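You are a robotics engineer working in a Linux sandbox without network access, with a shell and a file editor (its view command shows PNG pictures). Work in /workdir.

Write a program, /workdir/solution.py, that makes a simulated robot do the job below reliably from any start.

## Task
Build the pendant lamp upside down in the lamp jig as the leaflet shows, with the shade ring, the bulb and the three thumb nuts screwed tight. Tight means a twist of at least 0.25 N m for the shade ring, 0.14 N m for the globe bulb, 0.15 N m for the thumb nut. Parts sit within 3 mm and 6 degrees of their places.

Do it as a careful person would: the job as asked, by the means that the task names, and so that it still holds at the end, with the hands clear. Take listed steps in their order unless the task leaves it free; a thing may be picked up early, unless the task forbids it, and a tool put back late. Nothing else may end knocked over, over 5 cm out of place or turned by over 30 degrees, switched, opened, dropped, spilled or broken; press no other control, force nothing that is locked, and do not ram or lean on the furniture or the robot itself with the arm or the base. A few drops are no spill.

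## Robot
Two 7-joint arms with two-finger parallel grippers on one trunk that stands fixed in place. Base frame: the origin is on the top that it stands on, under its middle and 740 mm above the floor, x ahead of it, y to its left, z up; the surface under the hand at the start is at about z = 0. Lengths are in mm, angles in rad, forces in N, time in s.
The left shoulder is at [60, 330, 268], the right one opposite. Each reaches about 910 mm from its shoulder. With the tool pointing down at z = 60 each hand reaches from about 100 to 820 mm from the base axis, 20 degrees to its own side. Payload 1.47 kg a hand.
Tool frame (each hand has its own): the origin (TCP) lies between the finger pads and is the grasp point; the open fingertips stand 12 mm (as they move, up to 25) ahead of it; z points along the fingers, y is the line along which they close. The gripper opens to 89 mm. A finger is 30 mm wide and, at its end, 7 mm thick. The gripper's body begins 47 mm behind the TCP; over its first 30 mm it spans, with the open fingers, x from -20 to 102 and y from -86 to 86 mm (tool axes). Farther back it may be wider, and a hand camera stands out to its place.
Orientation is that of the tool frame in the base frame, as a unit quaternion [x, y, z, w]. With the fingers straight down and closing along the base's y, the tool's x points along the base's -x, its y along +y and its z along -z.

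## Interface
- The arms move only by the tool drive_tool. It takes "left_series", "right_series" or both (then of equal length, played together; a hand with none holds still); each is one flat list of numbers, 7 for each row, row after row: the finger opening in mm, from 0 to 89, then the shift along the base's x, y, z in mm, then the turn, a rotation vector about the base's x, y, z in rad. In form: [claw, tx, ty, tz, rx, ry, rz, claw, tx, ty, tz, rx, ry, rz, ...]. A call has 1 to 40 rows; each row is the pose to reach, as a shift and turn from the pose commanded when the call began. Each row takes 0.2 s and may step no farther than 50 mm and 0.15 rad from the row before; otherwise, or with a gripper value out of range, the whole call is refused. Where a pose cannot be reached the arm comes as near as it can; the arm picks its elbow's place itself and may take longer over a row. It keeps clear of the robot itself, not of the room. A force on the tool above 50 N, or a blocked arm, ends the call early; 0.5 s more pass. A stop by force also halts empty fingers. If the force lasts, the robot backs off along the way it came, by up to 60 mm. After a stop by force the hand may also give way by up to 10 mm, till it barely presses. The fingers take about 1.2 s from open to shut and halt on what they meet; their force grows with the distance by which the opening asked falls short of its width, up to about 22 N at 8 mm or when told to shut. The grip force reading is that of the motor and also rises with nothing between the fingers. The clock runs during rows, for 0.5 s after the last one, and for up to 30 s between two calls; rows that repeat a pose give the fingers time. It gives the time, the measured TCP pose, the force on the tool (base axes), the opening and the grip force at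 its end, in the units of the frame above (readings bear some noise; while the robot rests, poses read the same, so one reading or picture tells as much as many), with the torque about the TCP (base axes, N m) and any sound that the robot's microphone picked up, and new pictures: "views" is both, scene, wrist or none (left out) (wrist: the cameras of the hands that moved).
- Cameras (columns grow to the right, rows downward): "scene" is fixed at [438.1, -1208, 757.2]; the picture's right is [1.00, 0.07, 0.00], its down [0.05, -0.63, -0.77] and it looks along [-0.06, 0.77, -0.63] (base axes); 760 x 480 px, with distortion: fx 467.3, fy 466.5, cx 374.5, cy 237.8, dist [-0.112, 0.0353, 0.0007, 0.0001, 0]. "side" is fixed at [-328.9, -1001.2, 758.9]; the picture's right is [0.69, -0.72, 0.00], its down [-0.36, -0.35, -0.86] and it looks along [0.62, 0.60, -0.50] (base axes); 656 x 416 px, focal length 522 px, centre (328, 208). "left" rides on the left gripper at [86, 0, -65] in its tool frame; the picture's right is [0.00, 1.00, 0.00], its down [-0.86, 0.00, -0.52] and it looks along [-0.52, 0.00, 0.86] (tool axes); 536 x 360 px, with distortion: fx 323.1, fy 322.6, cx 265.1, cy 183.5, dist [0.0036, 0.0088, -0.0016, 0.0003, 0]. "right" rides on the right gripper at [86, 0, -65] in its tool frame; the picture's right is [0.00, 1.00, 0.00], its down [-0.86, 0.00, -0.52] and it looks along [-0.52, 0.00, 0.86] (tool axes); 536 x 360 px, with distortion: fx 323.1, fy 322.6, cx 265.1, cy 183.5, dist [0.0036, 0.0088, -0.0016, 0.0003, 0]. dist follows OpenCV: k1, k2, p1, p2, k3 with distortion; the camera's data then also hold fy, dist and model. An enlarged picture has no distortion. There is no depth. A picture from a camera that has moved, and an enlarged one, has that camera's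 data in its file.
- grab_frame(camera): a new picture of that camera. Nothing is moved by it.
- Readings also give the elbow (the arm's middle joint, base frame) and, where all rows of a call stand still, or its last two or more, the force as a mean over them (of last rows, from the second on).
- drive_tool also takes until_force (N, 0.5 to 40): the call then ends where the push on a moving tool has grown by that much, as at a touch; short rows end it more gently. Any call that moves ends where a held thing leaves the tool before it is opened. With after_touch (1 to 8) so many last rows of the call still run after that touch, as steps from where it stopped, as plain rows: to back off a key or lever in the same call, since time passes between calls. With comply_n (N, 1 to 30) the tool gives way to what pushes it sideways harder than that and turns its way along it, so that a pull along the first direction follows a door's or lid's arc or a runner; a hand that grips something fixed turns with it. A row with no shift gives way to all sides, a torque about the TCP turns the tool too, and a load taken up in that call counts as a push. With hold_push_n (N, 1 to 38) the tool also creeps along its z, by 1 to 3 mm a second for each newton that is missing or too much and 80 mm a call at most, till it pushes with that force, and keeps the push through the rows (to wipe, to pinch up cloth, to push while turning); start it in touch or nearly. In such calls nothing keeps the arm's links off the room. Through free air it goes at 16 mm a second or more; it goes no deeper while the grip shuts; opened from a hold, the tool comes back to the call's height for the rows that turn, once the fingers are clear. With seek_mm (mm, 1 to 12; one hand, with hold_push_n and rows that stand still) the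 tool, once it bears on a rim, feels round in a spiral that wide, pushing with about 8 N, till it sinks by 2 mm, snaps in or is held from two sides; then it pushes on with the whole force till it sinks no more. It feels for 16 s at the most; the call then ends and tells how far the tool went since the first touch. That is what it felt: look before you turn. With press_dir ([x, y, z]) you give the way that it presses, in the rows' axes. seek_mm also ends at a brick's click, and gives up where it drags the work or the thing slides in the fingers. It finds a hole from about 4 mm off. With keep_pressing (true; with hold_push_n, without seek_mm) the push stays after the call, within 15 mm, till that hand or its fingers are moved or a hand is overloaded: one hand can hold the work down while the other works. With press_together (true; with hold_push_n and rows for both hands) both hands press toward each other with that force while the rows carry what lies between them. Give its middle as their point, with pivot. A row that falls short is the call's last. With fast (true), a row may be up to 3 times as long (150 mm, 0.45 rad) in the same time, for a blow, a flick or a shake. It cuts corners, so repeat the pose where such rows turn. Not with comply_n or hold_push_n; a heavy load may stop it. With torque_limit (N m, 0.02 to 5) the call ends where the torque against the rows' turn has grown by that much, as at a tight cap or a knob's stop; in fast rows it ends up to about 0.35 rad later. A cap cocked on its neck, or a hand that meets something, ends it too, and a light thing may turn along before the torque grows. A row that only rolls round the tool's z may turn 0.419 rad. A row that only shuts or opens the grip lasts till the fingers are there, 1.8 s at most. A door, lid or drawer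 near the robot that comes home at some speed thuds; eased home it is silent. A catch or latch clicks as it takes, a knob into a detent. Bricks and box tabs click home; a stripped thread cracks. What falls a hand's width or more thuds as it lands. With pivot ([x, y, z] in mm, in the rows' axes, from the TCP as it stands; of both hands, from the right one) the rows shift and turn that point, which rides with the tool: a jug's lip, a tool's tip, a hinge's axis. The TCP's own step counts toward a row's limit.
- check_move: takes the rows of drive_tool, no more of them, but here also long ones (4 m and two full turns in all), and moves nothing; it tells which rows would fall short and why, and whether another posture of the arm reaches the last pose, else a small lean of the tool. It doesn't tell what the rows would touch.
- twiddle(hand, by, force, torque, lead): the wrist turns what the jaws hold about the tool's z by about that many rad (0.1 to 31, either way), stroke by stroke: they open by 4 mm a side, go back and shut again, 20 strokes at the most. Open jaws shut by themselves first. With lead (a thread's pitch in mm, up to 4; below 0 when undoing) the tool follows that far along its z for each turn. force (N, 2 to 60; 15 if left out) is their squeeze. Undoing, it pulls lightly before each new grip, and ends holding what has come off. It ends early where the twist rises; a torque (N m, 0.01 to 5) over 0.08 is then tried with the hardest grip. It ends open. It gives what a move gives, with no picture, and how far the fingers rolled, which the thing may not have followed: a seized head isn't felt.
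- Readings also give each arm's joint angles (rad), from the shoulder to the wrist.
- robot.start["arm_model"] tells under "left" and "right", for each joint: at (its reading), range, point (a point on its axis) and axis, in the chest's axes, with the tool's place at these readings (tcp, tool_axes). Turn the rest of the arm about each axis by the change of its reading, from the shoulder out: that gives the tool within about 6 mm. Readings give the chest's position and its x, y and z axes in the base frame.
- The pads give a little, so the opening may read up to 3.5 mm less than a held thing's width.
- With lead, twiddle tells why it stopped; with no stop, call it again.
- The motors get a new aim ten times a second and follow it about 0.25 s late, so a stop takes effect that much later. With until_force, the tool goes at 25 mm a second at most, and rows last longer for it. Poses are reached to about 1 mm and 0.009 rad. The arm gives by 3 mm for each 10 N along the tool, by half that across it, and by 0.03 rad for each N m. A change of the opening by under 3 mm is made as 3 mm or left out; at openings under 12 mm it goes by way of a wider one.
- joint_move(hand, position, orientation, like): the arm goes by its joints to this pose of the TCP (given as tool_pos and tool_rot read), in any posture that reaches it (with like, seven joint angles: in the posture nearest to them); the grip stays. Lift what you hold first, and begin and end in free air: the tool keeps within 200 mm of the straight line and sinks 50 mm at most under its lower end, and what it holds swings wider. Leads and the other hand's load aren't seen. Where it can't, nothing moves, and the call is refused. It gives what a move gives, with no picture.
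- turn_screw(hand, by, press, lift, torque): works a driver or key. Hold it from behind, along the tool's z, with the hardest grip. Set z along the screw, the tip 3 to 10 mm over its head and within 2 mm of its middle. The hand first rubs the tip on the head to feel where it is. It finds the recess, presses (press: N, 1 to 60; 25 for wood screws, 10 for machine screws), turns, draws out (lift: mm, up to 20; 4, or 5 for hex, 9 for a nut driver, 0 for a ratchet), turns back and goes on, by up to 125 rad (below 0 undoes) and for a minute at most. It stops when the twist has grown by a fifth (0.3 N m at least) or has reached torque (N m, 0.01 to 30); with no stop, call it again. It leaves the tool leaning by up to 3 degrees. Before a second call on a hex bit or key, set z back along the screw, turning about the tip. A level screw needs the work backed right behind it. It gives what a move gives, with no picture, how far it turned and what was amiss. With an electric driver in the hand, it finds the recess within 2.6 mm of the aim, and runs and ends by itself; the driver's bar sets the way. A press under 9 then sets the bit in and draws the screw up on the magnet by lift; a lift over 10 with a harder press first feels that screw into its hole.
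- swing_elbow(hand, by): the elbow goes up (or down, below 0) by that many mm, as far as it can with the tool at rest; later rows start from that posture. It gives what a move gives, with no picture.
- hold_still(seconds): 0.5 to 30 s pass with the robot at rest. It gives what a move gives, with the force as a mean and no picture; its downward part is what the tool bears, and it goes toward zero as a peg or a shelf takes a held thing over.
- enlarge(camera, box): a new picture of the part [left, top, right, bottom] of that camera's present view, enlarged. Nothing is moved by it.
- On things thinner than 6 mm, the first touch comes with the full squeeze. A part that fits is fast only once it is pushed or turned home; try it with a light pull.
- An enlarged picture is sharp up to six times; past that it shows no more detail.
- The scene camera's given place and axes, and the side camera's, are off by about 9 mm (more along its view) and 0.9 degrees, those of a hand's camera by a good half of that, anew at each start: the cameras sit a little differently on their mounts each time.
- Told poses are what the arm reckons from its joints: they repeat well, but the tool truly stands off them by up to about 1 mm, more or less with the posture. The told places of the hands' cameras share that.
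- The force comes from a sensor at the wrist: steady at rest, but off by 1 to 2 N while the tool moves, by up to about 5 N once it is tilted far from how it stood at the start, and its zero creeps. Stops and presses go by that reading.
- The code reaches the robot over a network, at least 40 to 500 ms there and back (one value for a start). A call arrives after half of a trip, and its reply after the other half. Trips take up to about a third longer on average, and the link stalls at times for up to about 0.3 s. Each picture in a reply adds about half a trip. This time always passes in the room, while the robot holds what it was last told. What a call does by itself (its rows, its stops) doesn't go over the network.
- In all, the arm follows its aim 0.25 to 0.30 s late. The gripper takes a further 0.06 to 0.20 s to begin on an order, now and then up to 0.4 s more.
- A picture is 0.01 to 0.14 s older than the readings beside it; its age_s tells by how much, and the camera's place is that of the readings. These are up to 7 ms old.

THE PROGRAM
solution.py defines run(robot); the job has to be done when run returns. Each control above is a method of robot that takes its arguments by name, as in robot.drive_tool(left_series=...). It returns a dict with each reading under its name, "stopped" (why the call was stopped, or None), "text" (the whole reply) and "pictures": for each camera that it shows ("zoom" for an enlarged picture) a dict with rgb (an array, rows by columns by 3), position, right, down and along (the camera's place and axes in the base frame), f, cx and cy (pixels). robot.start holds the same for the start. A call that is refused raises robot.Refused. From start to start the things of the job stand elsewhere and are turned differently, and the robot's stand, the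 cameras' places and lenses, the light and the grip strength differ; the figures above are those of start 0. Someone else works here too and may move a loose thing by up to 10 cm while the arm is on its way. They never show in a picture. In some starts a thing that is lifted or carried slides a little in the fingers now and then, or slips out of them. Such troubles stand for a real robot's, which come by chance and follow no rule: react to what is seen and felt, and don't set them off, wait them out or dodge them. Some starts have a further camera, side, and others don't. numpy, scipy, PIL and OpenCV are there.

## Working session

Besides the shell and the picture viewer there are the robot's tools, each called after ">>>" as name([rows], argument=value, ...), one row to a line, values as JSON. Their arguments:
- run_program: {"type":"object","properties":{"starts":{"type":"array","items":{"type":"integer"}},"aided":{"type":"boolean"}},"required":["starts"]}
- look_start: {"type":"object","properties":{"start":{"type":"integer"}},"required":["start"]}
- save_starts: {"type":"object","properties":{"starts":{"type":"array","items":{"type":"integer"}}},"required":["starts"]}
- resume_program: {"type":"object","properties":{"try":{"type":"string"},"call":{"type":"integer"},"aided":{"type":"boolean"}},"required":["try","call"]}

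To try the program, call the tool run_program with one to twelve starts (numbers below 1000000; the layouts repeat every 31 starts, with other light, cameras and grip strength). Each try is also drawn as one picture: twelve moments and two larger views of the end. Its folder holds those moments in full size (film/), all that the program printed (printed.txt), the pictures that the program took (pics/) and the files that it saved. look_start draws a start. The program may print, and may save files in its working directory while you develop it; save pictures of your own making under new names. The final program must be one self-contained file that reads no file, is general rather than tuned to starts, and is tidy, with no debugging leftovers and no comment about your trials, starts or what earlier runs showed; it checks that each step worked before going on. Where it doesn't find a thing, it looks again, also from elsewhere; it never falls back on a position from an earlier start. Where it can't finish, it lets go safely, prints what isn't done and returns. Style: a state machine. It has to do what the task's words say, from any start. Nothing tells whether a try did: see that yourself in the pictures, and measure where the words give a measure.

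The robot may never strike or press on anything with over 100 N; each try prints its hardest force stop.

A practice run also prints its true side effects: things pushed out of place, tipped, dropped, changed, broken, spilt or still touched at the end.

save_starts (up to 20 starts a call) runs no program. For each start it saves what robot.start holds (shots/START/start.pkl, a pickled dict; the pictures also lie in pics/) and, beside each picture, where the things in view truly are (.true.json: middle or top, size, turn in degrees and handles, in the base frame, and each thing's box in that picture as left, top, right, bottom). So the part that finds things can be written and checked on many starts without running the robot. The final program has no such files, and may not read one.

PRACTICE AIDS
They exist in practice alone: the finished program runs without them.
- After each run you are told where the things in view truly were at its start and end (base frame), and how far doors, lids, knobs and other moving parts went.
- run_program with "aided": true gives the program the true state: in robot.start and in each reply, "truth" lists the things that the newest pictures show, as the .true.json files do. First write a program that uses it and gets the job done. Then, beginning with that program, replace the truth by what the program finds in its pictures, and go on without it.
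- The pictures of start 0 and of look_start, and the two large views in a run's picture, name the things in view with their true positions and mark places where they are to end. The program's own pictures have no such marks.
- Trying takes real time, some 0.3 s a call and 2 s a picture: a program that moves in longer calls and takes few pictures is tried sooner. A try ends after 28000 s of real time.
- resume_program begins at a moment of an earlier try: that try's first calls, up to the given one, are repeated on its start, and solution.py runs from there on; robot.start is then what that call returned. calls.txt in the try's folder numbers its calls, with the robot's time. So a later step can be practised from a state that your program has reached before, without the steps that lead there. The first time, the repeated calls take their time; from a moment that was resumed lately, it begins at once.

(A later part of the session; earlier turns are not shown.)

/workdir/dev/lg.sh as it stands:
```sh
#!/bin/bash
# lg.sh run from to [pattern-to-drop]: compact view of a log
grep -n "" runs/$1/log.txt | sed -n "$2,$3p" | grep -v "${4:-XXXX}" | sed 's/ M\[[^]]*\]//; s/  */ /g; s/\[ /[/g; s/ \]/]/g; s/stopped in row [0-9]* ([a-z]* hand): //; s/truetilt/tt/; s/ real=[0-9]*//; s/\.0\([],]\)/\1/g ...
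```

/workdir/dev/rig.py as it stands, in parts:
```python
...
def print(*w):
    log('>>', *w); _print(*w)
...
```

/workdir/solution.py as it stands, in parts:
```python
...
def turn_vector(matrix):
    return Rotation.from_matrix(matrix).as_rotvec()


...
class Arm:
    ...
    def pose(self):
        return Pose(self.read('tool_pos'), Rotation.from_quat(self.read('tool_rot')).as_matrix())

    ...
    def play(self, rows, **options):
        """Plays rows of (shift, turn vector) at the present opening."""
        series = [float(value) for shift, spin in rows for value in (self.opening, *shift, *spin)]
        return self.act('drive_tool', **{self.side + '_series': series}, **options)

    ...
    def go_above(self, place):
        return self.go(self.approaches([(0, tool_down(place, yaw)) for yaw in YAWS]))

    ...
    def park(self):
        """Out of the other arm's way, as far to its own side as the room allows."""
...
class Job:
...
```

```bash
cd /workdir; W=180 dev/lg.sh 030_start15 425 457; echo; W=180 dev/lg.sh 030_start17 335 363; echo;  W=180 dev/lg.sh 030_start19 262 287
```

```text
425:GRIP t=579.9 
426: #333 581.3 drive r p[312.4,86.4,93.7] F[-0.4,-0.1,0.1] g74.4 
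427: #334 584.7 driveF r p[314,85.9,45.6] F[-0.4,-0.3,-0.1] g74.4 
428: #335 586.7 driveF r p[313.1,86.4,23.3] F[-0.5,-0.4,0.2] g74.4 
429: #336 589.0 drive r p[312.4,86.7,23.1] F[-0.7,-0.2,0.2] g54.8 
430: #337 591.0 drive r p[312.1,86.7,63.3] F[0,-0.4,-0.3] g54.8 
431:ALIGN t=591.0 
432: #338 593.1 drive r p[312.6,85.9,228.7] F[-0.2,-0.3,-0.5] g54.8 
433: #339 595.5 joint r p[403.7,-127.3,240.6] F[-0.7,-0.5,-0.2] g54.8 
434: #340 597.5 drive r p[404.2,-131.1,196.2] F[-0.3,-0.2,-0.4] g54.8 
435: fit42@341 (0.35, 312) 0.35 moved [-0.2 0.1 -0.9] ring [404.3 -131.6 172.2] tilt 0.2 ERR [-0.7 0.4 -0.8] tt 0 
436: seat17@341 (0.62, 134) moved [-0.7 0.1 1.2] socket [404.5 -129.7 16.1] tilt 0.0 ERR [0.5 -0.7 1.1] yawerr -1 tt 0 yaw -90.7
437: #342 599.2 drive r p[403.8,-129.4,163.4] F[-0.6,-0.2,-0.2] g54.8 
438: fit43@343 (0.39, 312) 0.39 moved [0.1 -0.2 0.2] ring [404.1 -130.2 139.6] tilt 0.3 ERR [-0.9 -0.2 -1.4] tt 0 
439: seat18@343 (0.39, 142) moved [-0.5 -0.9 0.7] socket [404.7 -130.7 15.6] tilt 0.0 ERR [0.7 -1.7 0.6] yawerr -1 tt 0 yaw -90.7
440:INSERT t=599.2 
441: #344 600.8 drive r p[405.5,-129.3,146] F[-0.5,-0.3,-0.1] g54.8 
442: #345 601.7 drive r p[404,-129.8,145.6] F[-0.2,-0.5,0] g54.8 
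443: #346 602.7 drive r p[404.1,-129.9,145.4] F[-0.6,-0.5,-0.1] g54.8 
444: #347 605.9 driveF r p[404.8,-130.1,138.4] F[-1.7,1.9,1.9] g54.8 
445: fit44@348 (0.48, 320) 0.49 moved [0.2 -0.2 0.2] ring [404.8 -130.4 114.8] tilt 3.5 ERR [-0.9 0.3 -0.3] tt 4 
446: lower 98.0 [0. 0. 0.] 0 height 100.0 ok
447: #349 608.6 driveF r p[404.3,-129.7,136.8] F[0.2,0.9,0.5] g54.8 TOUCH
448: #350 610.5 driveF r p[404.1,-129.5,137] F[-0.7,0.5,0.3] g54.8 TOUCH
449: fit45@351 (0.46, 323) 0.26 moved [0.2 -0.2 0.1] ring [404.3 -129.8 113.4] tilt 7.4 ERR [-0.2 0.5 -0.6] tt 8 
450:>> INSERT: the ring has slid in the grip
451:RECOVER t=610.5 
452: #352 612.3 drive r p[403.9,-130,145.2] F[-0.4,0,-0.3] g54.8 
453: #353 613.4 drive r p[404.6,-130.2,165.9] F[-0.3,-0.3,0.4] g54.8 
454:ALIGN t=613.4 
455: #354 614.7 joint r p[401.7,-128.6,195.8] F[-0.4,0.1,-0.2] g54.8 
456: fit46@355 (0.33, 323) 0.33 moved [0.1 -0.1 0.3] ring [404.6 -130.8 172.8] tilt 0.6 ERR [-0.4 0.2 -0.2] tt 0 
457:>> ALIGN: the ring has slid in the grip

335: #258 493.7 drive r p[405.8,-127.9,143] F[-0.4,-0.9,-0.2] g55.2 
336: #259 496.1 driveF r p[405.9,-127.9,140.3] F[-0.6,-0.8,0.1] g55.2 TOUCH
337: #260 498.1 driveF r p[406.3,-127.8,140] F[-0.5,-0.6,0] g54.8 TOUCH
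338: fit28@261 (0.5, 320) 0.49 moved [0.3 0.2 0.3] ring [406. -127.5 115.8] tilt 1.8 ERR [0.2 -1.3 -1.2] tt 2 
339: lower 98.0 [0. 0. 0.] 0 height 104.1 SHORT
340: #262 499.6 drive r p[406.1,-128,142.8] F[-0.3,-0.6,-0.3] g54.8 
341: #263 500.6 drive r p[405.6,-126.7,142.4] F[-0.3,-0.6,-0.2] g54.8 
342: #264 501.6 drive r p[405.2,-126.8,142.1] F[-0.3,-0.5,-0.3] g54.8 
343: #265 502.7 drive r p[405.7,-126.9,142.2] F[-0.5,-0.6,-0.1] g54.8 
344: #266 504.9 driveF r p[405.9,-126.9,140.2] F[-0.5,-0.7,0.5] g54.8 TOUCH
345: #267 506.6 driveF r p[406.1,-126.9,140.1] F[-0.4,-0.7,0.3] g54.8 TOUCH
346: fit29@268 (0.46, 321) 0.46 moved [0.1 -0. -0.1] ring [406.3 -126.2 115.9] tilt 1.4 ERR [0.4 -1.1 -1.1] tt 2 
347: lower 98.0 [0.3 1.2 0.] 0 height 104.1 SHORT
348: #269 508.2 drive r p[406,-126.7,142.1] F[-0.3,-0.6,-0.1] g54.8 
349: #270 509.2 drive r p[404.9,-130.3,142.9] F[-0.6,-0.6,-0.2] g54.8 
350: #271 510.3 drive r p[404.4,-129.1,141.9] F[-0.6,-0.7,-0.2] g54.8 
351: #272 511.3 drive r p[404.6,-129.1,142.8] F[-0.4,-0.6,-0.1] g54.8 
352: #273 514.2 driveF r p[404.8,-129.9,139.5] F[-0.5,-0.4,-0.3] g54.8 TOUCH
353: #274 516.4 driveF r p[404.9,-129.7,136.8] F[-0.5,-0.6,0] g54.8 TOUCH
354: #275 518.0 driveF r p[404.7,-130,136.2] F[-1,-0.8,2.6] g54.8 
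355: fit30@276 (0.44, 332) 0.45 moved [0.2 0.5 0.3] ring [404.9 -129.7 112.3] tilt 6.8 ERR [0.2 -0.9 -0.7] tt 8 
356:>> INSERT: the ring has slid in the grip
357:RECOVER t=518.0 
358: #277 519.6 drive r p[404.7,-129.5,141.2] F[-0.4,-0.6,-0.3] g54.8 
359: #278 520.8 drive r p[404.4,-129.8,160.7] F[-0.5,-0.6,-0.2] g54.8 
360:ALIGN t=520.8 
361: #279 522.1 joint r p[404.7,-130.4,192.8] F[-0.6,-0.4,-0.2] g54.8 
362: fit31@280 (0.34, 331) 0.34 moved [0. 0. 0.1] ring [405.9 -127.4 169.2] tilt 0.2 ERR [-0.1 -1.4 -0.8] tt 1 
363:>> ALIGN: the ring has slid in the grip

262: #201 408.7 driveF r p[222.1,133.5,43.7] F[-0.2,0.2,-0.2] g76.4 
263: #202 410.4 driveF r p[222.8,132.6,22.8] F[-0.2,0.2,-0.2] g76.4 
264: #203 412.5 drive r p[222.7,132.6,22.9] F[-0.3,0.3,0.2] g57.5 
265: #204 414.3 drive r p[222.8,132.6,63.1] F[-0.3,0.5,-0.8] g57.5 
266:ALIGN t=414.3 
267: #205 417.7 joint r p[404.9,-128.2,196.2] F[-0.5,0.7,-0.8] g57.5 
268: fit11@206 (0.61, 344) 0.62 moved [0. -0.5 -0.1] collar [404.8 -128.2 173.] tilt 0.5 ERR [-0.1 -0.2 0.] tt 0 
269: seat6@206 (0.6, 171) moved [0.8 0.8 1.3] socket [405.7 -128.6 16.] tilt 0.0 ERR [-0.3 0.4 1.] yawerr -0 tt 0 yaw -90.1
270: #207 419.2 drive r p[406.2,-129.3,163] F[-0.4,0.1,-0.7] g57.5 
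271: fit12@208 (0.61, 345) 0.61 moved [0. 0.1 0.1] collar [406.4 -129.1 139.9] tilt 0.3 ERR [0.4 -0.1 -0.1] tt 0 
272: seat7@208 (0.42, 309) moved [0.6 2.6 -1.1] socket [405.6 -126.7 13.6] tilt 0.0 ERR [-0.4 2.3 -1.4] yawerr -0 tt 0 yaw -90.1
273:INSERT t=419.2 
274: #209 421.4 drive r p[406.1,-127.4,142.5] F[-0.1,0.3,-0.8] g57.5 
275: #210 422.2 drive r p[404.7,-126.5,143.1] F[-0.2,0.2,-0.7] g57.5 
276: #211 423.0 drive r p[406.2,-127.5,142.7] F[-0.4,0.4,-0.8] g57.5 
277: #212 425.9 driveF r p[405.5,-126.7,135.5] F[0.1,-1.1,1.2] g57.2 
278: fit13@213 (0.58, 343) 0.58 moved [0.1 1.3 0.4] collar [405.6 -127.6 113.] tilt 11.6 ERR [-0.3 0.6 -0.1] tt 12 
279:>> INSERT: the collar has slid in the grip
280:RECOVER t=425.9 
281: #214 427.2 drive r p[404.5,-126.6,141.9] F[-0.2,0.1,-0.7] g57.2 
282: #215 428.2 drive r p[405.2,-126.6,161.9] F[-0.3,0.1,-0.9] g57.2 
283:ALIGN t=428.2 
284: #216 429.1 drive r p[404.9,-127,176.1] F[-0.2,0.1,-0.8] g57.2 
285: #217 430.1 joint r p[403.5,-129.8,192.2] F[-0.4,0,-1.4] g57.2 
286: fit14@218 (0.63, 345) 0.63 moved [0. -0.2 -0.3] collar [404.9 -126.7 169.7] tilt 0.7 ERR [-0.1 0.3 -0.3] tt 1 
287:>> ALIGN: the collar has slid in the grip
```

```bash
cd /workdir; head -c 1500 runs/030_start5/calls.txt; echo; sed -n 210,216p runs/030_start5/calls.txt | cut -c1-400; ls runs/030_start5; for s in 0 2 4 5 8 9 10 13 15 17 19 26; do echo -n "== $s: "; awk '/^APPROACH/{k=$5} /^INSERT/{printf " | %s:",k} /lower/{printf " %s%s",$(NF-1),($NF=="ok"?"":"S")} />> INSERT/{printf " !"}' runs/030_start$s/log.txt | cut -c1-600 | sed 's/| guard.*//'; done
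```

```text
1 3.3 s joint_move
2 4.7 s joint_move
3 5.2 s grab_frame
4 8.4 s joint_move
5 8.9 s grab_frame
6 12.2 s joint_move
7 12.7 s grab_frame
8 15.9 s joint_move
9 16.5 s grab_frame
10 19.5 s joint_move
11 21.6 s joint_move
12 22.0 s grab_frame
13 25.2 s joint_move
14 25.8 s grab_frame
15 29.0 s joint_move
16 29.5 s grab_frame
17 32.8 s joint_move
18 33.3 s grab_frame
19 36.1 s joint_move
20 37.6 s joint_move
21 38.1 s grab_frame
22 41.4 s joint_move
23 41.9 s grab_frame
24 45.2 s joint_move
25 45.7 s grab_frame
26 48.9 s joint_move
27 49.4 s grab_frame
28 53.2 s joint_move
29 56.0 s joint_move
30 58.1 s joint_move
31 58.6 s grab_frame
32 61.8 s joint_move
33 62.3 s grab_frame
34 65.6 s joint_move
35 66.1 s grab_frame
36 69.3 s joint_move
37 69.8 s grab_frame
38 102.0 s drive_tool
39 104.8 s joint_move
40 105.3 s grab_frame
41 107.4 s drive_tool
42 111.1 s drive_tool
43 113.3 s drive_tool
44 115.5 s drive_tool
45 117.8 s drive_tool
46 118.2 s grab_frame
47 121.1 s drive_tool
48 123.0 s drive_tool
49 126.3 s joint_move
50 126.8 s grab_frame
51 128.9 s drive_tool
52 129.4 s grab_frame
53 131.4 s drive_tool
54 132.9 s drive_tool
55 134.1 s drive_tool
56 137.5 s drive_tool
57 138.0 s grab_frame
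58 142.2 s drive_tool
59 144.8 s drive_tool
60 146.6 s drive_tool
61 147.1 s grab_frame
62 149.2 s drive_tool
63 151.3 s drive_tool
64 154.1 s joint_move
65 154.6 s grab_frame
66 160.1 s drive_tool
67 162.7 s joint_move
68 163.2 s grab_frame
69 164.8 s drive_tool
70 168.4 s drive_tool
71 170.6 s 
210 462.5 s drive_tool
211 463.0 s grab_frame
212 464.9 s drive_tool
213 466.1 s drive_tool
214 467.3 s drive_tool
215 470.8 s drive_tool
216 471.2 s grab_frame
calls.txt
film
film.png
log.txt
pics
printed.txt
rec.pkl
solution.py
== 0:  | socket: 44.8S 42.3 40.8S 44.0S 43.2S 43.9S 44.1S 42.3 41.3S 44.0S 42.6 41.1S ! | socket: 43.3S 43.3S 43.6S 43.8S 43.4S 43.9S 41.2 41.2S 43.8S 42.5 42.2S ! | socket: 41.8 41.7S 43.2S 43.5S 43.3S 42.0 40.5S 43.3S 41.1 40.9S 43.5S 42.7 42.6S ! | socket: 43.9S 44.0S 43.8S 43.9S 43.7S 43.7S 41.9 41.3S 43.7S 42.4 43.2S ! | socket: 41.1 14.7 | sleeve: 99.2 78.1S 100.7S 97.9 35.7 | collar: 98.3 67.7 | shade: 99.6 79.0 | washer: 98.0 82.7 | ring: 98.6 93.5
== 2:  | socket: 41.5 15.6 | sleeve: 99.9 35.2 | collar: 97.9 66.8
== 4:  | socket: 45.0S 45.0S 44.9S 45.2S 41.3 15.6 | sleeve: 98.4 35.4 | collar: 102.1S 101.6S 102.0S 101.6S ! | collar: 97.8 66.9 | shade: 97.9 78.8 | washer: 98.4 82.3 | ring: 99.6 94.4 | bulb: 98.8 91.1 
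== 5:  | socket: 41.8 16.0 | sleeve: 99.7 34.6 | collar: 98.0 66.8 | shade: 99.2 79.7 | washer: 98.9 ! | washer: 98.0 82.6 | ring: 99.1 94.9
== 8:  | socket: 41.7 15.7 | sleeve: 99.0 35.6 | collar: 98.0 67.1 | shade: 97.0 79.7 | washer: 98.4 82.3 | ring: 98.1 94.6 | bulb: 98.4 91.2 
== 9:  | socket: 42.3 42.3S 44.0S 40.7 15.5 | sleeve: 97.9 34.8 | collar: 97.7 79.0S 99.9 68.3 | shade: 97.5 79.5 | washer: 98.5 82.4 | ring: 100.1 99.3S 98.3 94.3 | bulb: 98.9 91.2 
== 10:  | socket: 41.4 15.8 | sleeve: 97.9 34.7 | collar: 98.9 66.5 | shade: 98.4 79.3 | washer: 100.0 83.4
== 13:  | socket: 40.5 15.8 | sleeve: 97.7 79.0S 99.7 79.3S 98.6 36.0 | collar: 98.5 67.1 | shade: 98.2 79.7 | washer: 98.1 82.3 | ring: 98.9 95.9
== 15:  | socket: 46.1S 46.2S 46.0S 45.9S 46.1S 46.5S 46.0S 46.1S 46.0S ! | socket: 41.2 15.6 | sleeve: 98.3 34.8 | collar: 98.7 66.8 | shade: 97.7 79.4 | washer: 99.2 ! | washer: 97.9 82.3 | ring: 100.0 ! | ring: 99.9 94.3
== 17:  | socket: 40.8 15.7 | sleeve: 98.1 34.4 | collar: 98.8 69.7 | shade: 98.3 80.2 | washer: 98.2 83.0 | ring: 104.1S 104.1S ! | ring: 103.9S 104.1S 97.9 98.0 | bulb: 97.4 91.6 
== 19:  | socket: 40.8 15.6 | sleeve: 98.1 36.3 | collar: ! | collar: 98.9 66.4 | shade: 96.2 79.1 | washer: 98.0 82.3 | ring: 98.5 94.8 | bulb: 98.0 91.0 
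== 26:  | socket: 41.6 15.4 | sleeve: 98.1 39.0 | collar: 99.3 66.9 | shade: 97.9 79.3 | washer: 99.0 82.7 | ring: 98.1 94.1 | bulb: 98.2 90.5 
```

```bash
cd /workdir/dev; cat > e14.py <<'EOF'
import pickle
def run(robot):
    j=Job(robot); seed=int(abs(robot.start['left_tool_pos'][0])*10); rnd=np.random.default_rng(seed)
    a=j.arms[seed%2]; a.other.park(); a.go_above((405,-130,330)); D=[]; c=a.pose; cum=np.zeros(3)
    def mv(tag,by,n,rest=0,**o):
        nonlocal cum
        by=np.array(by,float); rows=[(by*min(1,(k+1)/n),np.zeros(3)) for k in range(n+rest)]
        st=a.play(rows,**o); cum=cum+by
        D.append((tag,by,a.pose.p-c.p-cum,turn_vector(a.pose.R@c.R.T),a.joints,st))
    for k in range(3):
        mv('down',(0,0,-30),2); mv('hold',(0,0,0),3); mv('up',(0,0,30),2); mv('hold',(0,0,0),3)
    for k in range(10): mv('x+',(0.4,0,0),1)
    for k in range(10): mv('x-',(-0.4,0,0),1)
    for k in range(8): mv('y+',(0,0.4,0),1)
    for k in range(8): mv('y-',(0,-0.4,0),1)
    for k in range(3):
        for i in range(3): mv('feel',(0,0,-8),8,until_force=4)
        mv('up',(0,0,24),3); mv('rnd',(*rnd.uniform(-1.5,1.5,2),0),1)
    for k in range(8): mv('z-',(0,0,-1),1)
    pickle.dump((a.side,D),open('acc.pkl','wb'))
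EOF
./mk.sh e14.py >/dev/null; cat mk.sh; cat src/*.py e14.py > ../solution.py
```

```text
#!/bin/bash
# mk.sh [extra.py] : program + logging rig (+ extra) -> solution.py ; mk.sh final : program alone
cd /workdir/dev
if [ "$1" = final ]; then cat src/*.py > ../solution.py; else cat src/*.py rig.py $@ > ../solution.py; fi
python3 -m py_compile ../solution.py
```

>>> run_program(starts=[0,2,5,17])

```text
start 0: the program ran to its end; ended at 80 s after 73 calls; force stops 0; side effects: none; picture: runs/033_start0/film.png
truly, at the start (base frame, mm): lamp socket middle [387.0, -407.0, 51.0], turned -43.0 degrees; neck sleeve middle [492.0, -92.0, 16.0], turned -145.0 degrees; brass collar middle [132.0, -182.0, 6.0], turned -63.0 degrees; dome shade middle [530.0, 261.0, 47.0], turned -130.0 degrees; heat washer middle [384.0, -11.0, 17.0], turned -72.0 degrees; wire guard middle [572.0, -631.0, 34.0], turned 39.0 degrees; shade ring middle [241.0, 95.0, 7.0], turned -123.0 degrees; globe bulb middle [311.0, -187.0, 20.0], turned 36.0 degrees; thumb nut middle [345.0, -131.0, 8.0], turned 23.0 degrees; thumb nut middle [319.0, -385.0, 8.0], turned 21.0 degrees; thumb nut middle [483.0, -176.0, 8.0], turned 51.0 degrees; socket block middle [485.0, -310.0, 19.0], turned -90.0 degrees; washer rest middle [384.0, -11.0, 8.0], turned -72.0 degrees; lamp leaflet middle [663.0, -188.0, 133.0], turned -87.0 degrees
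truly, at the end (base frame, mm): lamp socket middle [387.0, -407.0, 51.0], turned -43.0 degrees; neck sleeve middle [492.0, -92.0, 16.0], turned -145.0 degrees; brass collar middle [132.0, -182.0, 6.0], turned -63.0 degrees; dome shade middle [530.0, 261.0, 47.0], turned -130.0 degrees; heat washer middle [384.0, -11.0, 17.0], turned -72.0 degrees; wire guard middle [572.0, -631.0, 34.0], turned 39.0 degrees; shade ring middle [241.0, 95.0, 7.0], turned -123.0 degrees; globe bulb middle [311.0, -187.0, 20.0], turned 36.0 degrees; thumb nut middle [345.0, -131.0, 8.0], turned 23.0 degrees; thumb nut middle [319.0, -385.0, 8.0], turned 21.0 degrees; thumb nut middle [483.0, -176.0, 8.0], turned 51.0 degrees; washer rest middle [384.0, -11.0, 8.0], turned -72.0 degrees; lamp leaflet middle [663.0, -188.0, 133.0], turned -87.0 degrees; socket block middle [485.0, -310.0, 19.0], turned -90.0 degrees

start 2: the program ran to its end; ended at 83 s after 73 calls; force stops 0; side effects: none; picture: runs/033_start2/film.png
truly, at the start (base frame, mm): lamp socket middle [512.0, -194.0, 51.0], turned -126.0 degrees; neck sleeve middle [314.0, -227.0, 16.0], turned -125.0 degrees; brass collar middle [163.0, 20.0, 6.0], turned 68.0 degrees; dome shade middle [540.0, 258.0, 47.0], turned -170.0 degrees; heat washer middle [386.0, -6.0, 17.0], turned -76.0 degrees; wire guard middle [512.0, -582.0, 34.0], turned 10.0 degrees; shade ring middle [515.0, -29.0, 7.0], turned 130.0 degrees; globe bulb middle [387.0, -403.0, 20.0], turned -112.0 degrees; thumb nut middle [253.0, 97.0, 8.0], turned -40.0 degrees; thumb nut middle [246.0, -411.0, 8.0], turned -171.0 degrees; thumb nut middle [259.0, -66.0, 8.0], turned -53.0 degrees; socket block middle [485.0, -310.0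, 19.0], turned -90.0 degrees; lamp leaflet middle [674.0, -150.0, 133.0], turned -90.0 degrees; washer rest middle [386.0, -6.0, 8.0], turned -76.0 degrees
truly, at the end (base frame, mm): lamp socket middle [512.0, -194.0, 51.0], turned -126.0 degrees; neck sleeve middle [314.0, -227.0, 16.0], turned -125.0 degrees; brass collar middle [163.0, 20.0, 6.0], turned 68.0 degrees; dome shade middle [540.0, 258.0, 47.0], turned -170.0 degrees; heat washer middle [386.0, -6.0, 17.0], turned -76.0 degrees; wire guard middle [512.0, -582.0, 34.0], turned 10.0 degrees; shade ring middle [515.0, -29.0, 7.0], turned 130.0 degrees; globe bulb middle [387.0, -403.0, 20.0], turned -112.0 degrees; thumb nut middle [253.0, 97.0, 8.0], turned -40.0 degrees; thumb nut middle [246.0, -411.0, 8.0], turned -171.0 degrees; thumb nut middle [259.0, -66.0, 8.0], turned -53.0 degrees; washer rest middle [386.0, -6.0, 8.0], turned -76.0 degrees; lamp leaflet middle [674.0, -150.0, 133.0], turned -90.0 degrees; socket block middle [485.0, -310.0, 19.0], turned -90.0 degrees

start 5: the program ran to its end; ended at 113 s after 73 calls; force stops 0; side effects: none; picture: runs/033_start5/film.png
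truly, at the start (base frame, mm): lamp socket middle [327.0, -210.0, 51.0], turned 174.0 degrees; neck sleeve middle [198.0, 29.0, 16.0], turned 149.0 degrees; brass collar middle [202.0, -179.0, 6.0], turned 36.0 degrees; dome shade middle [472.0, 285.0, 47.0], turned -3.0 degrees; heat washer middle [381.0, 7.0, 17.0], turned -73.0 degrees; wire guard middle [417.0, -596.0, 34.0], turned 92.0 degrees; shade ring middle [509.0, 54.0, 7.0], turned -92.0 degrees; globe bulb middle [410.0, -338.0, 20.0], turned -19.0 degrees; thumb nut middle [342.0, -132.0, 8.0], turned 98.0 degrees; thumb nut middle [300.0, -393.0, 8.0], turned 118.0 degrees; thumb nut middle [490.0, -112.0, 8.0], turned -99.0 degrees; socket block middle [485.0, -310.0, 19.0], turned -90.0 degrees; lamp leaflet middle [646.0, -206.0, 133.0], turned -87.0 degrees; washer rest middle [381.0, 7.0, 8.0], turned -73.0 degrees
truly, at the end (base frame, mm): lamp socket middle [327.0, -210.0, 51.0], turned 174.0 degrees; neck sleeve middle [198.0, 29.0, 16.0], turned 149.0 degrees; brass collar middle [202.0, -179.0, 6.0], turned 36.0 degrees; dome shade middle [472.0, 285.0, 47.0], turned -3.0 degrees; heat washer middle [381.0, 7.0, 17.0], turned -73.0 degrees; wire guard middle [417.0, -596.0, 34.0], turned 92.0 degrees; shade ring middle [509.0, 54.0, 7.0], turned -92.0 degrees; globe bulb middle [410.0, -338.0, 20.0], turned -19.0 degrees; thumb nut middle [342.0, -132.0, 8.0], turned 98.0 degrees; thumb nut middle [300.0, -393.0, 8.0], turned 118.0 degrees; thumb nut middle [490.0, -112.0, 8.0], turned -99.0 degrees; lamp leaflet middle [646.0, -206.0, 133.0], turned -87.0 degrees; washer rest middle [381.0, 7.0, 8.0], turned -73.0 degrees; socket block middle [485.0, -310.0, 19.0], turned -90.0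 degrees

start 17: the program ran to its end; ended at 94 s after 73 calls; force stops 0; side effects: none; picture: runs/033_start17/film.png
truly, at the start (base frame, mm): lamp socket middle [256.0, -99.0, 51.0], turned 152.0 degrees; neck sleeve middle [390.0, -246.0, 16.0], turned -166.0 degrees; brass collar middle [506.0, -77.0, 6.0], turned -47.0 degrees; dome shade middle [524.0, 282.0, 47.0], turned 130.0 degrees; heat washer middle [318.0, 9.0, 17.0], turned -60.0 degrees; wire guard middle [609.0, -553.0, 34.0], turned -113.0 degrees; shade ring middle [267.0, 155.0, 7.0], turned -25.0 degrees; globe bulb middle [287.0, -297.0, 20.0], turned 70.0 degrees; thumb nut middle [191.0, -102.0, 8.0], turned 118.0 degrees; thumb nut middle [331.0, -143.0, 8.0], turned -122.0 degrees; thumb nut middle [471.0, -184.0, 8.0], turned 132.0 degrees; socket block middle [485.0, -310.0, 19.0], turned -90.0 degrees; washer rest middle [318.0, 9.0, 8.0], turned -60.0 degrees; lamp leaflet middle [674.0, -158.0, 133.0], turned -89.0 degrees
truly, at the end (base frame, mm): lamp socket middle [256.0, -99.0, 51.0], turned 152.0 degrees; neck sleeve middle [390.0, -246.0, 16.0], turned -166.0 degrees; brass collar middle [506.0, -77.0, 6.0], turned -47.0 degrees; dome shade middle [524.0, 282.0, 47.0], turned 130.0 degrees; heat washer middle [318.0, 9.0, 17.0], turned -60.0 degrees; wire guard middle [609.0, -553.0, 34.0], turned -113.0 degrees; shade ring middle [267.0, 155.0, 7.0], turned -25.0 degrees; globe bulb middle [287.0, -297.0, 20.0], turned 70.0 degrees; thumb nut middle [191.0, -102.0, 8.0], turned 118.0 degrees; thumb nut middle [331.0, -143.0, 8.0], turned -122.0 degrees; thumb nut middle [471.0, -184.0, 8.0], turned 132.0 degrees; lamp leaflet middle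 [674.0, -158.0, 133.0], turned -89.0 degrees; washer rest middle [318.0, 9.0, 8.0], turned -60.0 degrees; socket block middle [485.0, -310.0, 19.0], turned -90.0 degrees
```

```bash
cd /workdir/dev; cat > v3.py <<'EOF'
import pickle,numpy as np,glob
np.set_printoptions(precision=1,suppress=True,linewidth=200)
R=[pickle.load(open(f,'rb')) for f in sorted(glob.glob('/workdir/runs/033_*/acc.pkl'))]
print([r[0] for r in R])
for k in range(len(R[0][1])):
    print(f'{R[0][1][k][0]:5s}',' | '.join(' '.join(f'{v:5.1f}' for v in r[1][k][2])+(' S' if r[1][k][5] else '  ') for r in R))
EOF
python3 v3.py
```

```text
['left', 'right', 'left', 'left']
down    1.2   0.0   0.1   |   0.1   0.0  -0.3   |   0.0   0.5  -0.1   |   0.0  -0.1   0.0  
hold    1.1   0.1   0.0   |   0.2  -0.1   0.1   |  -0.1   0.6   0.0   |   0.0  -0.1   0.2  
up      0.6   0.1   0.0   |   0.5   0.0  -0.5   |  -0.4   0.5  -0.2   |   0.1   0.1  -0.6  
hold    0.6   0.1   0.0   |   0.5   0.1  -0.4   |  -0.3   0.5  -0.1   |  -0.2   0.0  -0.2  
down    1.0  -0.1   0.2   |   0.6   0.1   0.3   |   0.2   0.2   0.8   |   0.4   0.0   0.5  
hold    0.8   0.0  -0.1   |   0.5  -0.1  -0.1   |   0.1   0.3   0.7   |   0.2   0.0   0.3  
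up      0.8   0.5   0.2   |   0.3  -0.1  -0.5   |  -0.3   0.4  -0.3   |  -0.4  -0.4  -0.3  
hold    0.7   0.4   0.4   |   0.2   0.1  -0.5   |  -0.3   0.3  -0.1   |  -0.5  -0.5  -0.3  
down    1.0   0.2   0.4   |   0.3   0.2  -0.2   |  -0.1   0.3   0.6   |  -0.1  -0.6  -0.4  
hold    0.9   0.3   0.2   |   0.3   0.0  -0.4   |  -0.3   0.3   0.3   |  -0.2  -0.6  -0.1  
up      0.5   0.1   0.1   |   0.4  -0.4  -0.6   |  -0.5   0.8  -0.3   |  -0.8  -0.4  -0.9  
hold    0.6   0.1   0.2   |   0.2   0.2  -0.5   |  -0.5   0.7   0.0   |  -0.7  -0.3   0.0  
x+      0.2   0.1   0.2   |  -0.2   0.2  -0.5   |  -0.9   0.7   0.0   |  -1.1  -0.3   0.0  
x+      0.7   0.3   0.1   |   0.9  -0.1  -0.6   |  -0.0   1.1   0.1   |   0.3   0.0  -0.1  
x+      0.3   0.3   0.1   |   0.4  -0.1  -0.5   |  -0.5   1.0   0.1   |  -0.2   0.0   0.0  
x+     -0.2   0.3   0.1   |   0.0  -0.1  -0.5   |  -0.1   0.5   0.0   |  -0.5   0.0  -0.1  
x+      0.6   0.3   0.0   |   0.4   0.6   0.7   |   0.1   0.7   0.2   |  -0.4  -0.8   0.1  
x+      0.1   0.3   0.0   |   0.7  -0.4   0.3   |  -0.4   0.6   0.2   |  -0.3   0.1  -0.2  
x+      0.7   0.5   0.0   |   0.2  -0.3   0.3   |  -0.8   0.6   0.2   |  -0.8   0.1  -0.1  
x+      0.2   0.4   0.0   |   0.9   0.5   0.4   |  -0.2   0.9   0.0   |  -0.1  -0.8  -0.1  
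x+     -0.2   0.4   0.0   |   0.4   0.5   0.3   |  -0.7   0.8   0.0   |  -0.6  -0.8  -0.1  
x+      0.6  -0.4  -0.1   |   0.4  -0.7   0.3   |   0.3   0.1   0.0   |  -1.0  -0.8  -0.2  
x-      1.0  -0.4   0.0   |   0.8  -0.6   0.2   |  -0.6   1.2   0.1   |  -0.6  -0.8  -0.2  
x-      0.2  -0.5   0.1   |   0.6   0.6   0.3   |  -0.1   1.1   0.0   |  -0.2  -0.8  -0.2  
x-      0.8  -0.5   0.1   |  -0.1  -0.1   0.2   |   0.3   1.2   0.0   |   0.3  -0.7  -0.1  
x-      0.1   0.3  -0.1   |   0.4  -0.1   0.3   |  -0.4   0.6   0.1   |  -0.2  -0.1  -0.2  
x-      0.6   0.3  -0.1   |   0.8  -0.2   0.2   |   0.1   0.7   0.1   |   0.3  -0.1  -0.2  
x-      1.0   0.3  -0.1   |  -0.2   0.1   0.2   |  -0.4   0.4  -0.4   |  -0.3  -0.7  -0.2  
x-      0.3   0.3  -0.1   |   0.3   0.0   0.2   |   0.1   0.4  -0.3   |  -0.4  -0.1  -0.4  
x-      0.8   0.3  -0.1   |   0.7   0.0   0.2   |   0.5   0.4  -0.3   |   0.1  -0.1  -0.4  
x-      0.1   0.5  -0.3   |   0.5  -0.5   0.3   |  -0.1   0.5  -0.2   |   0.5  -0.1  -0.4  
x-      0.5   0.6  -0.2   |   0.9  -0.5   0.2   |   0.4   0.6  -0.2   |  -0.8  -0.6  -0.3  
y+      0.5   0.2  -0.3   |   0.2  -0.1   0.1   |   0.4   0.2  -0.2   |  -0.6  -0.9  -0.3  
y+      0.5  -0.2  -0.2   |   0.3  -0.6   0.1   |   0.1   0.6   0.0   |   0.1  -0.1  -0.3  
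y+      0.5   0.2  -0.2   |   0.9  -0.3  -0.2   |  -0.0   0.1   0.0   |   0.1  -0.6  -0.3  
y+      0.4  -0.2  -0.2   |   0.6  -0.0   0.0   |  -0.0   0.7  -0.2   |  -0.9  -0.5  -0.1  
y+      0.4   0.4  -0.2   |   0.7  -0.4   0.0   |  -0.0   0.4  -0.3   |  -0.1  -0.0  -0.6  
y+      0.4  -0.0  -0.2   |   0.7  -0.8   0.0   |  -0.0  -0.1  -0.3   |  -0.2  -0.5  -0.5  
y+      0.4  -0.4  -0.2   |  -0.1  -0.2  -0.1   |  -0.1   0.6  -0.3   |  -0.2  -0.8  -0.5  
y+      0.1   0.2  -0.1   |   0.7   0.0  -0.1   |  -0.1   0.1  -0.2   |  -0.4   0.1  -0.5  
y-      0.1   0.5  -0.1   |   0.6   0.4  -0.1   |  -0.1   0.6  -0.2   |  -0.2  -0.6   0.1  
y-      0.3  -0.1  -0.3   |   0.5  -0.8   0.1   |  -0.1   1.0  -0.2   |  -0.6  -0.6   0.1  
y-      0.3   0.4  -0.3   |   0.5  -0.3   0.1   |   0.1   0.4   1.0   |  -0.5  -0.1   0.1  
y-      0.5  -0.3  -0.3   |   0.5   0.1   0.1   |   0.1   0.9   0.9   |   0.1  -0.1   0.1  
y-      0.6   0.2  -0.2   |   0.5   0.5   0.1   |   0.2   0.2   0.8   |  -0.5  -0.6  -0.2  
y-      0.6   0.6  -0.3   |   1.0   0.2  -0.1   |   0.3   0.6   0.8   |  -0.4  -0.2  -0.2  
y-      0.6   0.0  -0.5   |   0.1   0.2  -0.2   |   0.3   1.0   0.8   |  -0.4   0.3  -0.2  
y-      0.6   0.5  -0.5   |   0.2   0.6  -0.3   |   0.6   0.4   0.7   |  -0.4  -0.7   0.0  
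feel    0.4  -0.0   0.3   |   0.8  -0.0  -0.4   |   0.1   0.5   0.5   |  -0.1  -0.9   0.6  
feel    0.6   0.1   0.3   |   0.6  -0.0   0.5   |   0.3   0.3   0.4   |  -0.7  -0.3  -0.1  
feel    0.2  -0.0   0.1   |   0.8  -0.0  -0.3   |  -0.0   0.4   0.2   |  -0.2  -0.4  -0.4  
up      0.5  -0.3   0.2   |   0.2  -0.2  -0.2   |  -0.4   0.3   0.1   |  -0.4  -0.5   0.0  
rnd    -0.1   0.1   0.3   |  -0.1  -0.1  -0.1   |  -0.3   0.6   0.7   |  -0.8   0.1   0.1  
feel    0.6   0.2   0.0   |   0.4   0.1  -0.3   |  -0.4   0.4   0.6   |  -0.2  -0.6   0.3  
feel    0.3  -0.0   0.0   |   0.3  -0.1   0.1   |  -0.4   0.4   0.3   |  -0.4  -0.6   0.2  
feel    0.4   0.1  -0.3   |   0.4   0.2  -0.1   |  -0.4   0.3   0.2   |  -0.3  -0.5   0.1  
up      0.5   0.1  -0.2   |   0.7  -0.7   0.0   |  -0.7   0.4  -0.1   |  -0.2  -0.3   0.3  
rnd     0.6   0.4   0.0   |   1.2   0.1  -0.1   |  -0.6   0.4   0.1   |  -0.0  -0.7   0.3  
feel   -0.2   0.1  -0.3   |   0.5  -0.2   0.1   |  -0.7   0.5   0.6   |   0.2  -0.7   0.0  
feel    0.0  -0.3  -0.3   |   0.8  -0.0   0.5   |  -0.3   0.7   0.1   |  -0.2  -0.5   0.3  
feel    0.2  -0.1   0.1   |   1.0   0.1   0.1   |  -0.1   0.3  -0.3   |  -0.3  -0.1   0.5  
up      0.0  -0.1  -0.6   |   0.3  -0.2  -0.2   |  -0.2   0.6   0.1   |  -0.2  -0.1   0.2  
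rnd     0.2   0.2   0.4   |   0.3   0.5  -0.3   |   0.2   0.1   0.0   |  -0.5   0.1   0.3  
z-      0.5   0.2   0.1   |   0.4   0.2  -0.2   |   0.2   0.2   0.0   |  -0.3   0.0   0.0  
z-      0.1  -0.1  -0.2   |   0.3   0.2  -0.4   |   0.3   0.3   0.0   |  -0.3   0.0   0.0  
z-      0.1  -0.0   0.1   |   0.4   0.5  -0.3   |   0.1   0.4  -0.3   |  -0.4   0.2   0.0  
z-      0.4   0.2   0.3   |   0.6   0.2  -0.4   |   0.2   0.4  -0.1   |  -0.4   0.0   0.2  
z-      0.2  -0.0   0.1   |   0.3   0.2  -0.3   |   0.4   0.2  -0.1   |  -0.3  -0.1   0.0  
z-      0.3   0.1   0.1   |   0.3   0.2   0.5   |   0.3   0.2  -0.1   |  -0.5   0.0   0.1  
z-      0.2  -0.0   0.2   |   0.2   0.1   0.5   |   0.2   0.3  -0.5   |  -0.5   0.0   0.0  
z-     -0.0  -0.0   0.2   |   0.3   0.3   0.3   |   0.2   0.4   0.7   |  -0.5   0.0   0.0  
```

```bash
cd /workdir
W=200 dev/lg.sh 030_start19 23 36; W=200 dev/lg.sh 030_start19 36 100 "joint\|REFUSED"| cut -c1-170 | grep -v have | head -40; echo; W=170 dev/lg.sh 030_start26 388 401; echo;  W=170 dev/lg.sh 030_start4 262 274; echo; W=190 dev/lg.sh 030_start2 178 210
```

```text
23: have [('leaflet', 707, -120), ('shade', 456, 328), ('guard', 400, -498), ('block', 483, -300), ('jig', 405, -130), ('bulb', 275, -320), ('sleeve', 194, -142), ('collar', 223, 132), ('ring', 485, -
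24:PLAN t=48.3 
25:APPROACH t=48.3 right socket spot=[410.8 141.9 27.4]
26: #38 80.7 joint l p[459.6,349.3,369.7] F[-0.2,0.2,-0.3] g88.8 
27: #39 83.2 drive r p[276.2,-666,369.6] F[-0.1,0.2,0.4] g55.9 
28: #40 86.2 joint r p[359.7,-263,100.8] F[0.1,-0.2,0.2] g55.9 
29: sight@41 150 [(0.44, 509), (0.37, 244), (0.37, 244)] moved [-0.1 0.6 -0.2] socket [405.6 -238.8 27.9] tilt 95.7 ERR [-0.5 0.9 -0.2] tt 96 
30:GRIP t=86.2 
31: #42 94.3 drive r p[359.9,-256.6,91.9] F[0.1,-0.2,0.4] g55.9 
32: #43 97.4 driveF r p[358.6,-227.7,53.9] F[0.1,-0.3,0.2] g55.9 
33: #44 99.4 driveF r p[358.6,-216.9,39.2] F[0.4,0,1.2] g55.6 TOUCH
34: #45 100.3 driveF r p[358.5,-216.9,39] F[0,0.1,1.9] g55.6 TOUCH
35:>> GRIP: the fingers do not get to the socket
36:RECOVER t=100.3 
36:RECOVER t=100.3 
37: #46 101.7 drive r p[359.1,-263.8,103.9] F[0.1,-0.2,0.2] g55.9 
38:SEARCH t=101.7 
39: #47 103.3 drive r p[358.9,-263.7,103.9] F[0.1,-0.3,0.3] g88.8 
45: sight@56 40 [(0.51, 1501), (0.45, 665), (0.45, 670)] moved [0.3 -0.5 0.3] socket [406.1 -239.1 27.4] tilt 94.9 ERR [-0.2 0.4 0.] tt 96 
46: sight@56 40 [(0.61, 1148)] moved [0. 0. 0.] sleeve [193.6 -141.6 -1.7] tilt 0.0 ERR [-0.4 0.4 -1.7] tt 0 
47: sight@56 40 [(0.61, 980)] moved [0.1 0.2 -0.3] washer [374.7 3.3 13.4] tilt 0.0 ERR [0.7 0.3 -1.8] tt 0 
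48: sight@56 40 [(0.65, 994)] moved [0.5 -0.3 -0.5] ring [485.3 -76.9 -0.9] tilt 0.0 ERR [0.3 0.1 -0.9] tt 0 
49: sight@56 40 [(0.59, 498)] moved [0.2 0.1 0.1] bulb [315.1 -299.4 10.9] tilt 78.4 ERR [0.4 0.1 -0.7] tt 79 
50: sight@56 40 [(0.66, 456)] moved [0.6 -0. -0.] nut [310. -230.9 -0.7] tilt 0.0 ERR [0. 0.1 -0.7] tt 0 
51: sight@56 40 [(0.64, 429)] moved [0.6 0.6 -0.3] nut [476.8 3.3 -1.5] tilt 0.0 ERR [0.8 0.3 -1.5] tt 0 
52: sight@56 40 [(0.67, 285)] moved [0.4 0.4 -0.1] nut [255.3 -30.9 -0.3] tilt 0.0 ERR [0.3 0.1 -0.3] tt 0 
54:PLAN t=116.0 
55:APPROACH t=116.0 right socket spot=[410.8 141.9 27.4]
56: #57 125.4 drive r p[364.2,-210.2,330.1] F[0,0.2,0.3] g55.9 
58: sight@59 150 [(0.47, 436), (0.35, 184), (0.37, 184)] moved [-0.1 -0.2 -0.3] socket [406.4 -238.9 26.5] tilt 94.3 ERR [-0.3 0.2 -0.4] tt 96 
59:PLAN t=127.1 
60:APPROACH t=127.1 right socket spot=[410.8 141.9 27.4]
61: #60 136.4 drive r p[360,-263.1,100.4] F[0.1,-0.3,0.2] g45.9 
63: sight@62 150 [(0.44, 511), (0.35, 244), (0.35, 244)] moved [-0. 0.4 0.2] socket [405.7 -239.2 28.1] tilt 95.8 ERR [-0.4 0.5 -0.1] tt 96 
64:GRIP t=140.8 
65: #63 148.0 drive r p[347,-247,91.5] F[-0.1,-0.3,0.2] g45.9 
66: #64 151.2 driveF r p[347.3,-219.8,52.1] F[-0.3,-0.5,0.1] g45.9 
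67: #65 153.1 driveF r p[347.1,-209.8,38.3] F[-0.1,-0.7,0.4] g45.9 TOUCH
68: #66 154.1 driveF r p[347.3,-209.8,37.6] F[-0.2,-0.5,1.1] g45.9 TOUCH
69:>> GRIP: the fingers do not get to the socket
70:RECOVER t=154.1 
71: #67 156.3 drive r p[347.4,-255.4,102.8] F[0.1,-0.2,0.1] g45.9 
72:SEARCH t=156.3 
73: #68 158.2 drive r p[347.4,-255.5,102.6] F[0.1,-0.2,0] g88.8 
79: sight@77 40 [(0.5, 1521), (0.43, 675), (0.43, 674)] moved [0.3 -0.1 -0.] socket [406.3 -239.1 27.5] tilt 95.1 ERR [-0.1 0.4 -0.1] tt 96 
80: sight@77 40 [(0.62, 1148)] moved [-0.2 -0.1 -0.2] sleeve [193.4 -141.6 -1.9] tilt 0.0 ERR [-0.6 0.4 -1.9] tt 0 
81: sight@77 40 [(0.63, 980)] moved [0.1 0.1 -0.3] washer [374.8 3.4 13.2] tilt 0.0 ERR [0.8 0.4 -2.] tt 0 
82: sight@77 40 [(0.66, 993)] moved [-0.2 -0. 0.1] ring [485.2 -76.9 -0.8] tilt 0.0 ERR [0.2 0.1 -0.8] tt 0 
83: sight@77 40 [(0.58, 498)] moved [0.1 0. 0.1] bulb [315.2 -299.4 11.1] tilt 78.5 ERR [0.5 0.1 -0.6] tt 79 
84: sight@77 40 [(0.67, 456)] moved [-0. 0.1 0.1] nut [310. -230.8 -0.6] tilt 0.0 ERR [-0. 0.2 -0.6] tt 0 
85: sight@77 40 [(0.65, 429)] moved [-0.1 -0.1 0.1] nut [476.7 3.1 -1.4] tilt 0.0 ERR [0.7 0.1 -1.4] tt 0 
86: sight@77 40 [(0.68, 285)] moved [-0.2 0.3 -0.3] nut [255.1 -30.6 -0.6] tilt 0.0 ERR [0.1 0.4 -0.6] tt 0 
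88:PLAN t=171.9 
89:APPROACH t=171.9 right socket spot=[410.8 141.9 27.4]

388:PLAN t=572.2 
389:APPROACH t=572.2 left bulb spot=[238.7 207. 12.1]
390: #294 574.3 drive l p[405.5,319.5,205.6] F[0.6,-0.6,-0.3] g64.0 
391: #295 575.3 drive l p[405,319.6,235] F[0.8,-0.5,-0.3] g64.0 
392: #296 578.1 joint l p[370.2,123.5,224.3] F[0.5,-0.1,0] g64.0 
393: #297 579.4 drive l p[370.8,124,104.3] F[0.4,-0.6,0.1] g64.0 
394: sight@298 150 [(0.58, 162)] moved [-0.6 -0.5 -1.7] bulb [318.7 213.3 12.] tilt 79.3 ERR [1.2 -0.7 -0.3] tt 79 
395:GRIP t=579.4 
396: #299 580.3 drive l p[371.5,127.6,94.2] F[0.4,-0.2,0] g64.0 
397: #300 583.5 driveF l p[368.7,155.9,55.2] F[0.5,-0.4,0.2] g64.0 
398: #301 585.5 driveF l p[367.9,167.5,40] F[0.4,0,0.8] g64.0 TOUCH
399: #302 586.5 driveF l p[367.4,166.8,40] F[0.4,0.1,0.6] g64.0 TOUCH
400:>> GRIP: the fingers do not get to the bulb
401:RECOVER t=586.5 

262: sight@212 100 [(0.63, 393)] moved [1.4 -0.2 0.6] washer [301.4 459.5 0.6] tilt 0.0 ERR [0.4 -0.5 0.4] tt 0 
263:PLAN t=425.4 
264:APPROACH t=425.4 left ring spot=[340. 59.7 0.]
265: #213 430.7 drive l p[299.6,459.3,102.4] F[0.2,0.2,-0.2] g73.9 
266: #214 433.0 joint l p[518,269.5,104] F[0.3,0.1,0.1] g73.9 
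267: sight@215 150 [(0.59, 367)] moved [-0.3 -1.7 -0.6] ring [517.4 268.9 -0.4] tilt 0.0 ERR [-0.6 -1.1 -0.4] tt 0 
268:GRIP t=433.0 
269: #216 434.7 drive l p[517.2,270.2,92.8] F[0.3,0,0.2] g73.9 
270: #217 438.2 driveF l p[517.1,268.5,45.2] F[0.4,0.2,0.2] g73.9 
271: #218 440.3 driveF l p[518.5,269,31.7] F[-0.2,-0.1,1.2] g73.9 TOUCH
272: #219 441.7 driveF l p[518.2,268.8,31.6] F[0,0,0.9] g73.9 TOUCH
273:>> GRIP: the fingers do not get to the ring
274:RECOVER t=441.7 

178: #145 269.0 driveF l p[479.7,78.9,23.5] F[-0.1,0.3,0.4] g55.1 TOUCH
179: #146 270.5 drive l p[479.7,78.9,23.4] F[0.2,0.4,0.1] g68.0 
180: #147 272.0 drive l p[479.6,78.4,103.8] F[0.2,0.2,0] g68.0 
181: sight@148 100 [(0.6, 367)] moved [-1.2 -1.2 0.2] ring [478.8 78.6 0.2] tilt 0.0 ERR [-0.2 0.6 0.2] tt 0 
182:PLAN t=272.0 
183:APPROACH t=272.0 left shade spot=None
184: #149 275.6 drive l p[480.1,78.9,103.7] F[0.1,0,-0.1] g43.9 
185: #150 277.7 joint l p[422.4,158.3,127.7] F[0.2,0,0.1] g43.9 
186: sight@151 150 [(0.64, 257)] moved [0. 0.9 0.6] shade [539.8 258.9 -0.] tilt 0.0 ERR [-0.2 0.9 -0.] yawerr -2 tt 0 
187:GRIP t=277.7 
188: #152 278.8 drive l p[423.2,169,120.1] F[0,0.2,-0.2] g43.9 
189: #153 282.1 driveF l p[448.5,189.1,84.7] F[-0.2,0.2,0.1] g43.9 
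190: #154 283.9 driveF l p[460.8,197.4,68.6] F[0.1,0.1,0.1] g43.9 
191: #155 285.8 drive l p[460.8,197.4,67.8] F[0.2,0.1,0] g16.9 
192: #156 287.6 drive l p[459.7,196.9,108.9] F[0.6,0,-3.3] g17.3 
193:ALIGN t=287.6 
194: #157 306.9 drive l p[459.9,196.8,274.6] F[0,-0.7,-3] g17.6 
195: #158 310.0 joint l p[460.4,329.8,351.1] F[-0.4,-0.2,-2.4] g17.3 
196: #159 311.9 joint l p[476.3,-61.1,270.5] F[0.1,0,-3.2] g16.6 
197: #160 312.9 drive l p[477.9,-60.9,242.1] F[0,-0.2,-4] g16.6 
198: fit16@161 (0.34, 170) 0.52 moved [-6.4 -0.2 -9.5] shade [402.3 -129.4 160.4] tilt 2.8 ERR [0.1 -0.4 0.4] yawerr 1 tt 3 
199:>> ALIGN: the shade has slid in the grip
200:RECOVER t=312.9 
201: #162 314.3 drive l p[477.7,-60.9,261.5] F[0.2,-0.1,-3.2] g16.6 
202:SET_ASIDE t=314.3 
203:>> SET_ASIDE: the left hand finds no way
204:RECOVER t=314.3 
205: #163 315.4 drive l p[477.2,-61.1,281.5] F[0.2,-0.1,-3.6] g16.6 
206:SET_ASIDE t=315.4 
207:>> SET_ASIDE: the left hand finds no way
208:RECOVER t=315.4 
209: #164 316.6 drive l p[477.6,-60.8,301.6] F[0.4,-0.2,-3.5] g16.6 
210:SET_ASIDE t=316.6 
```

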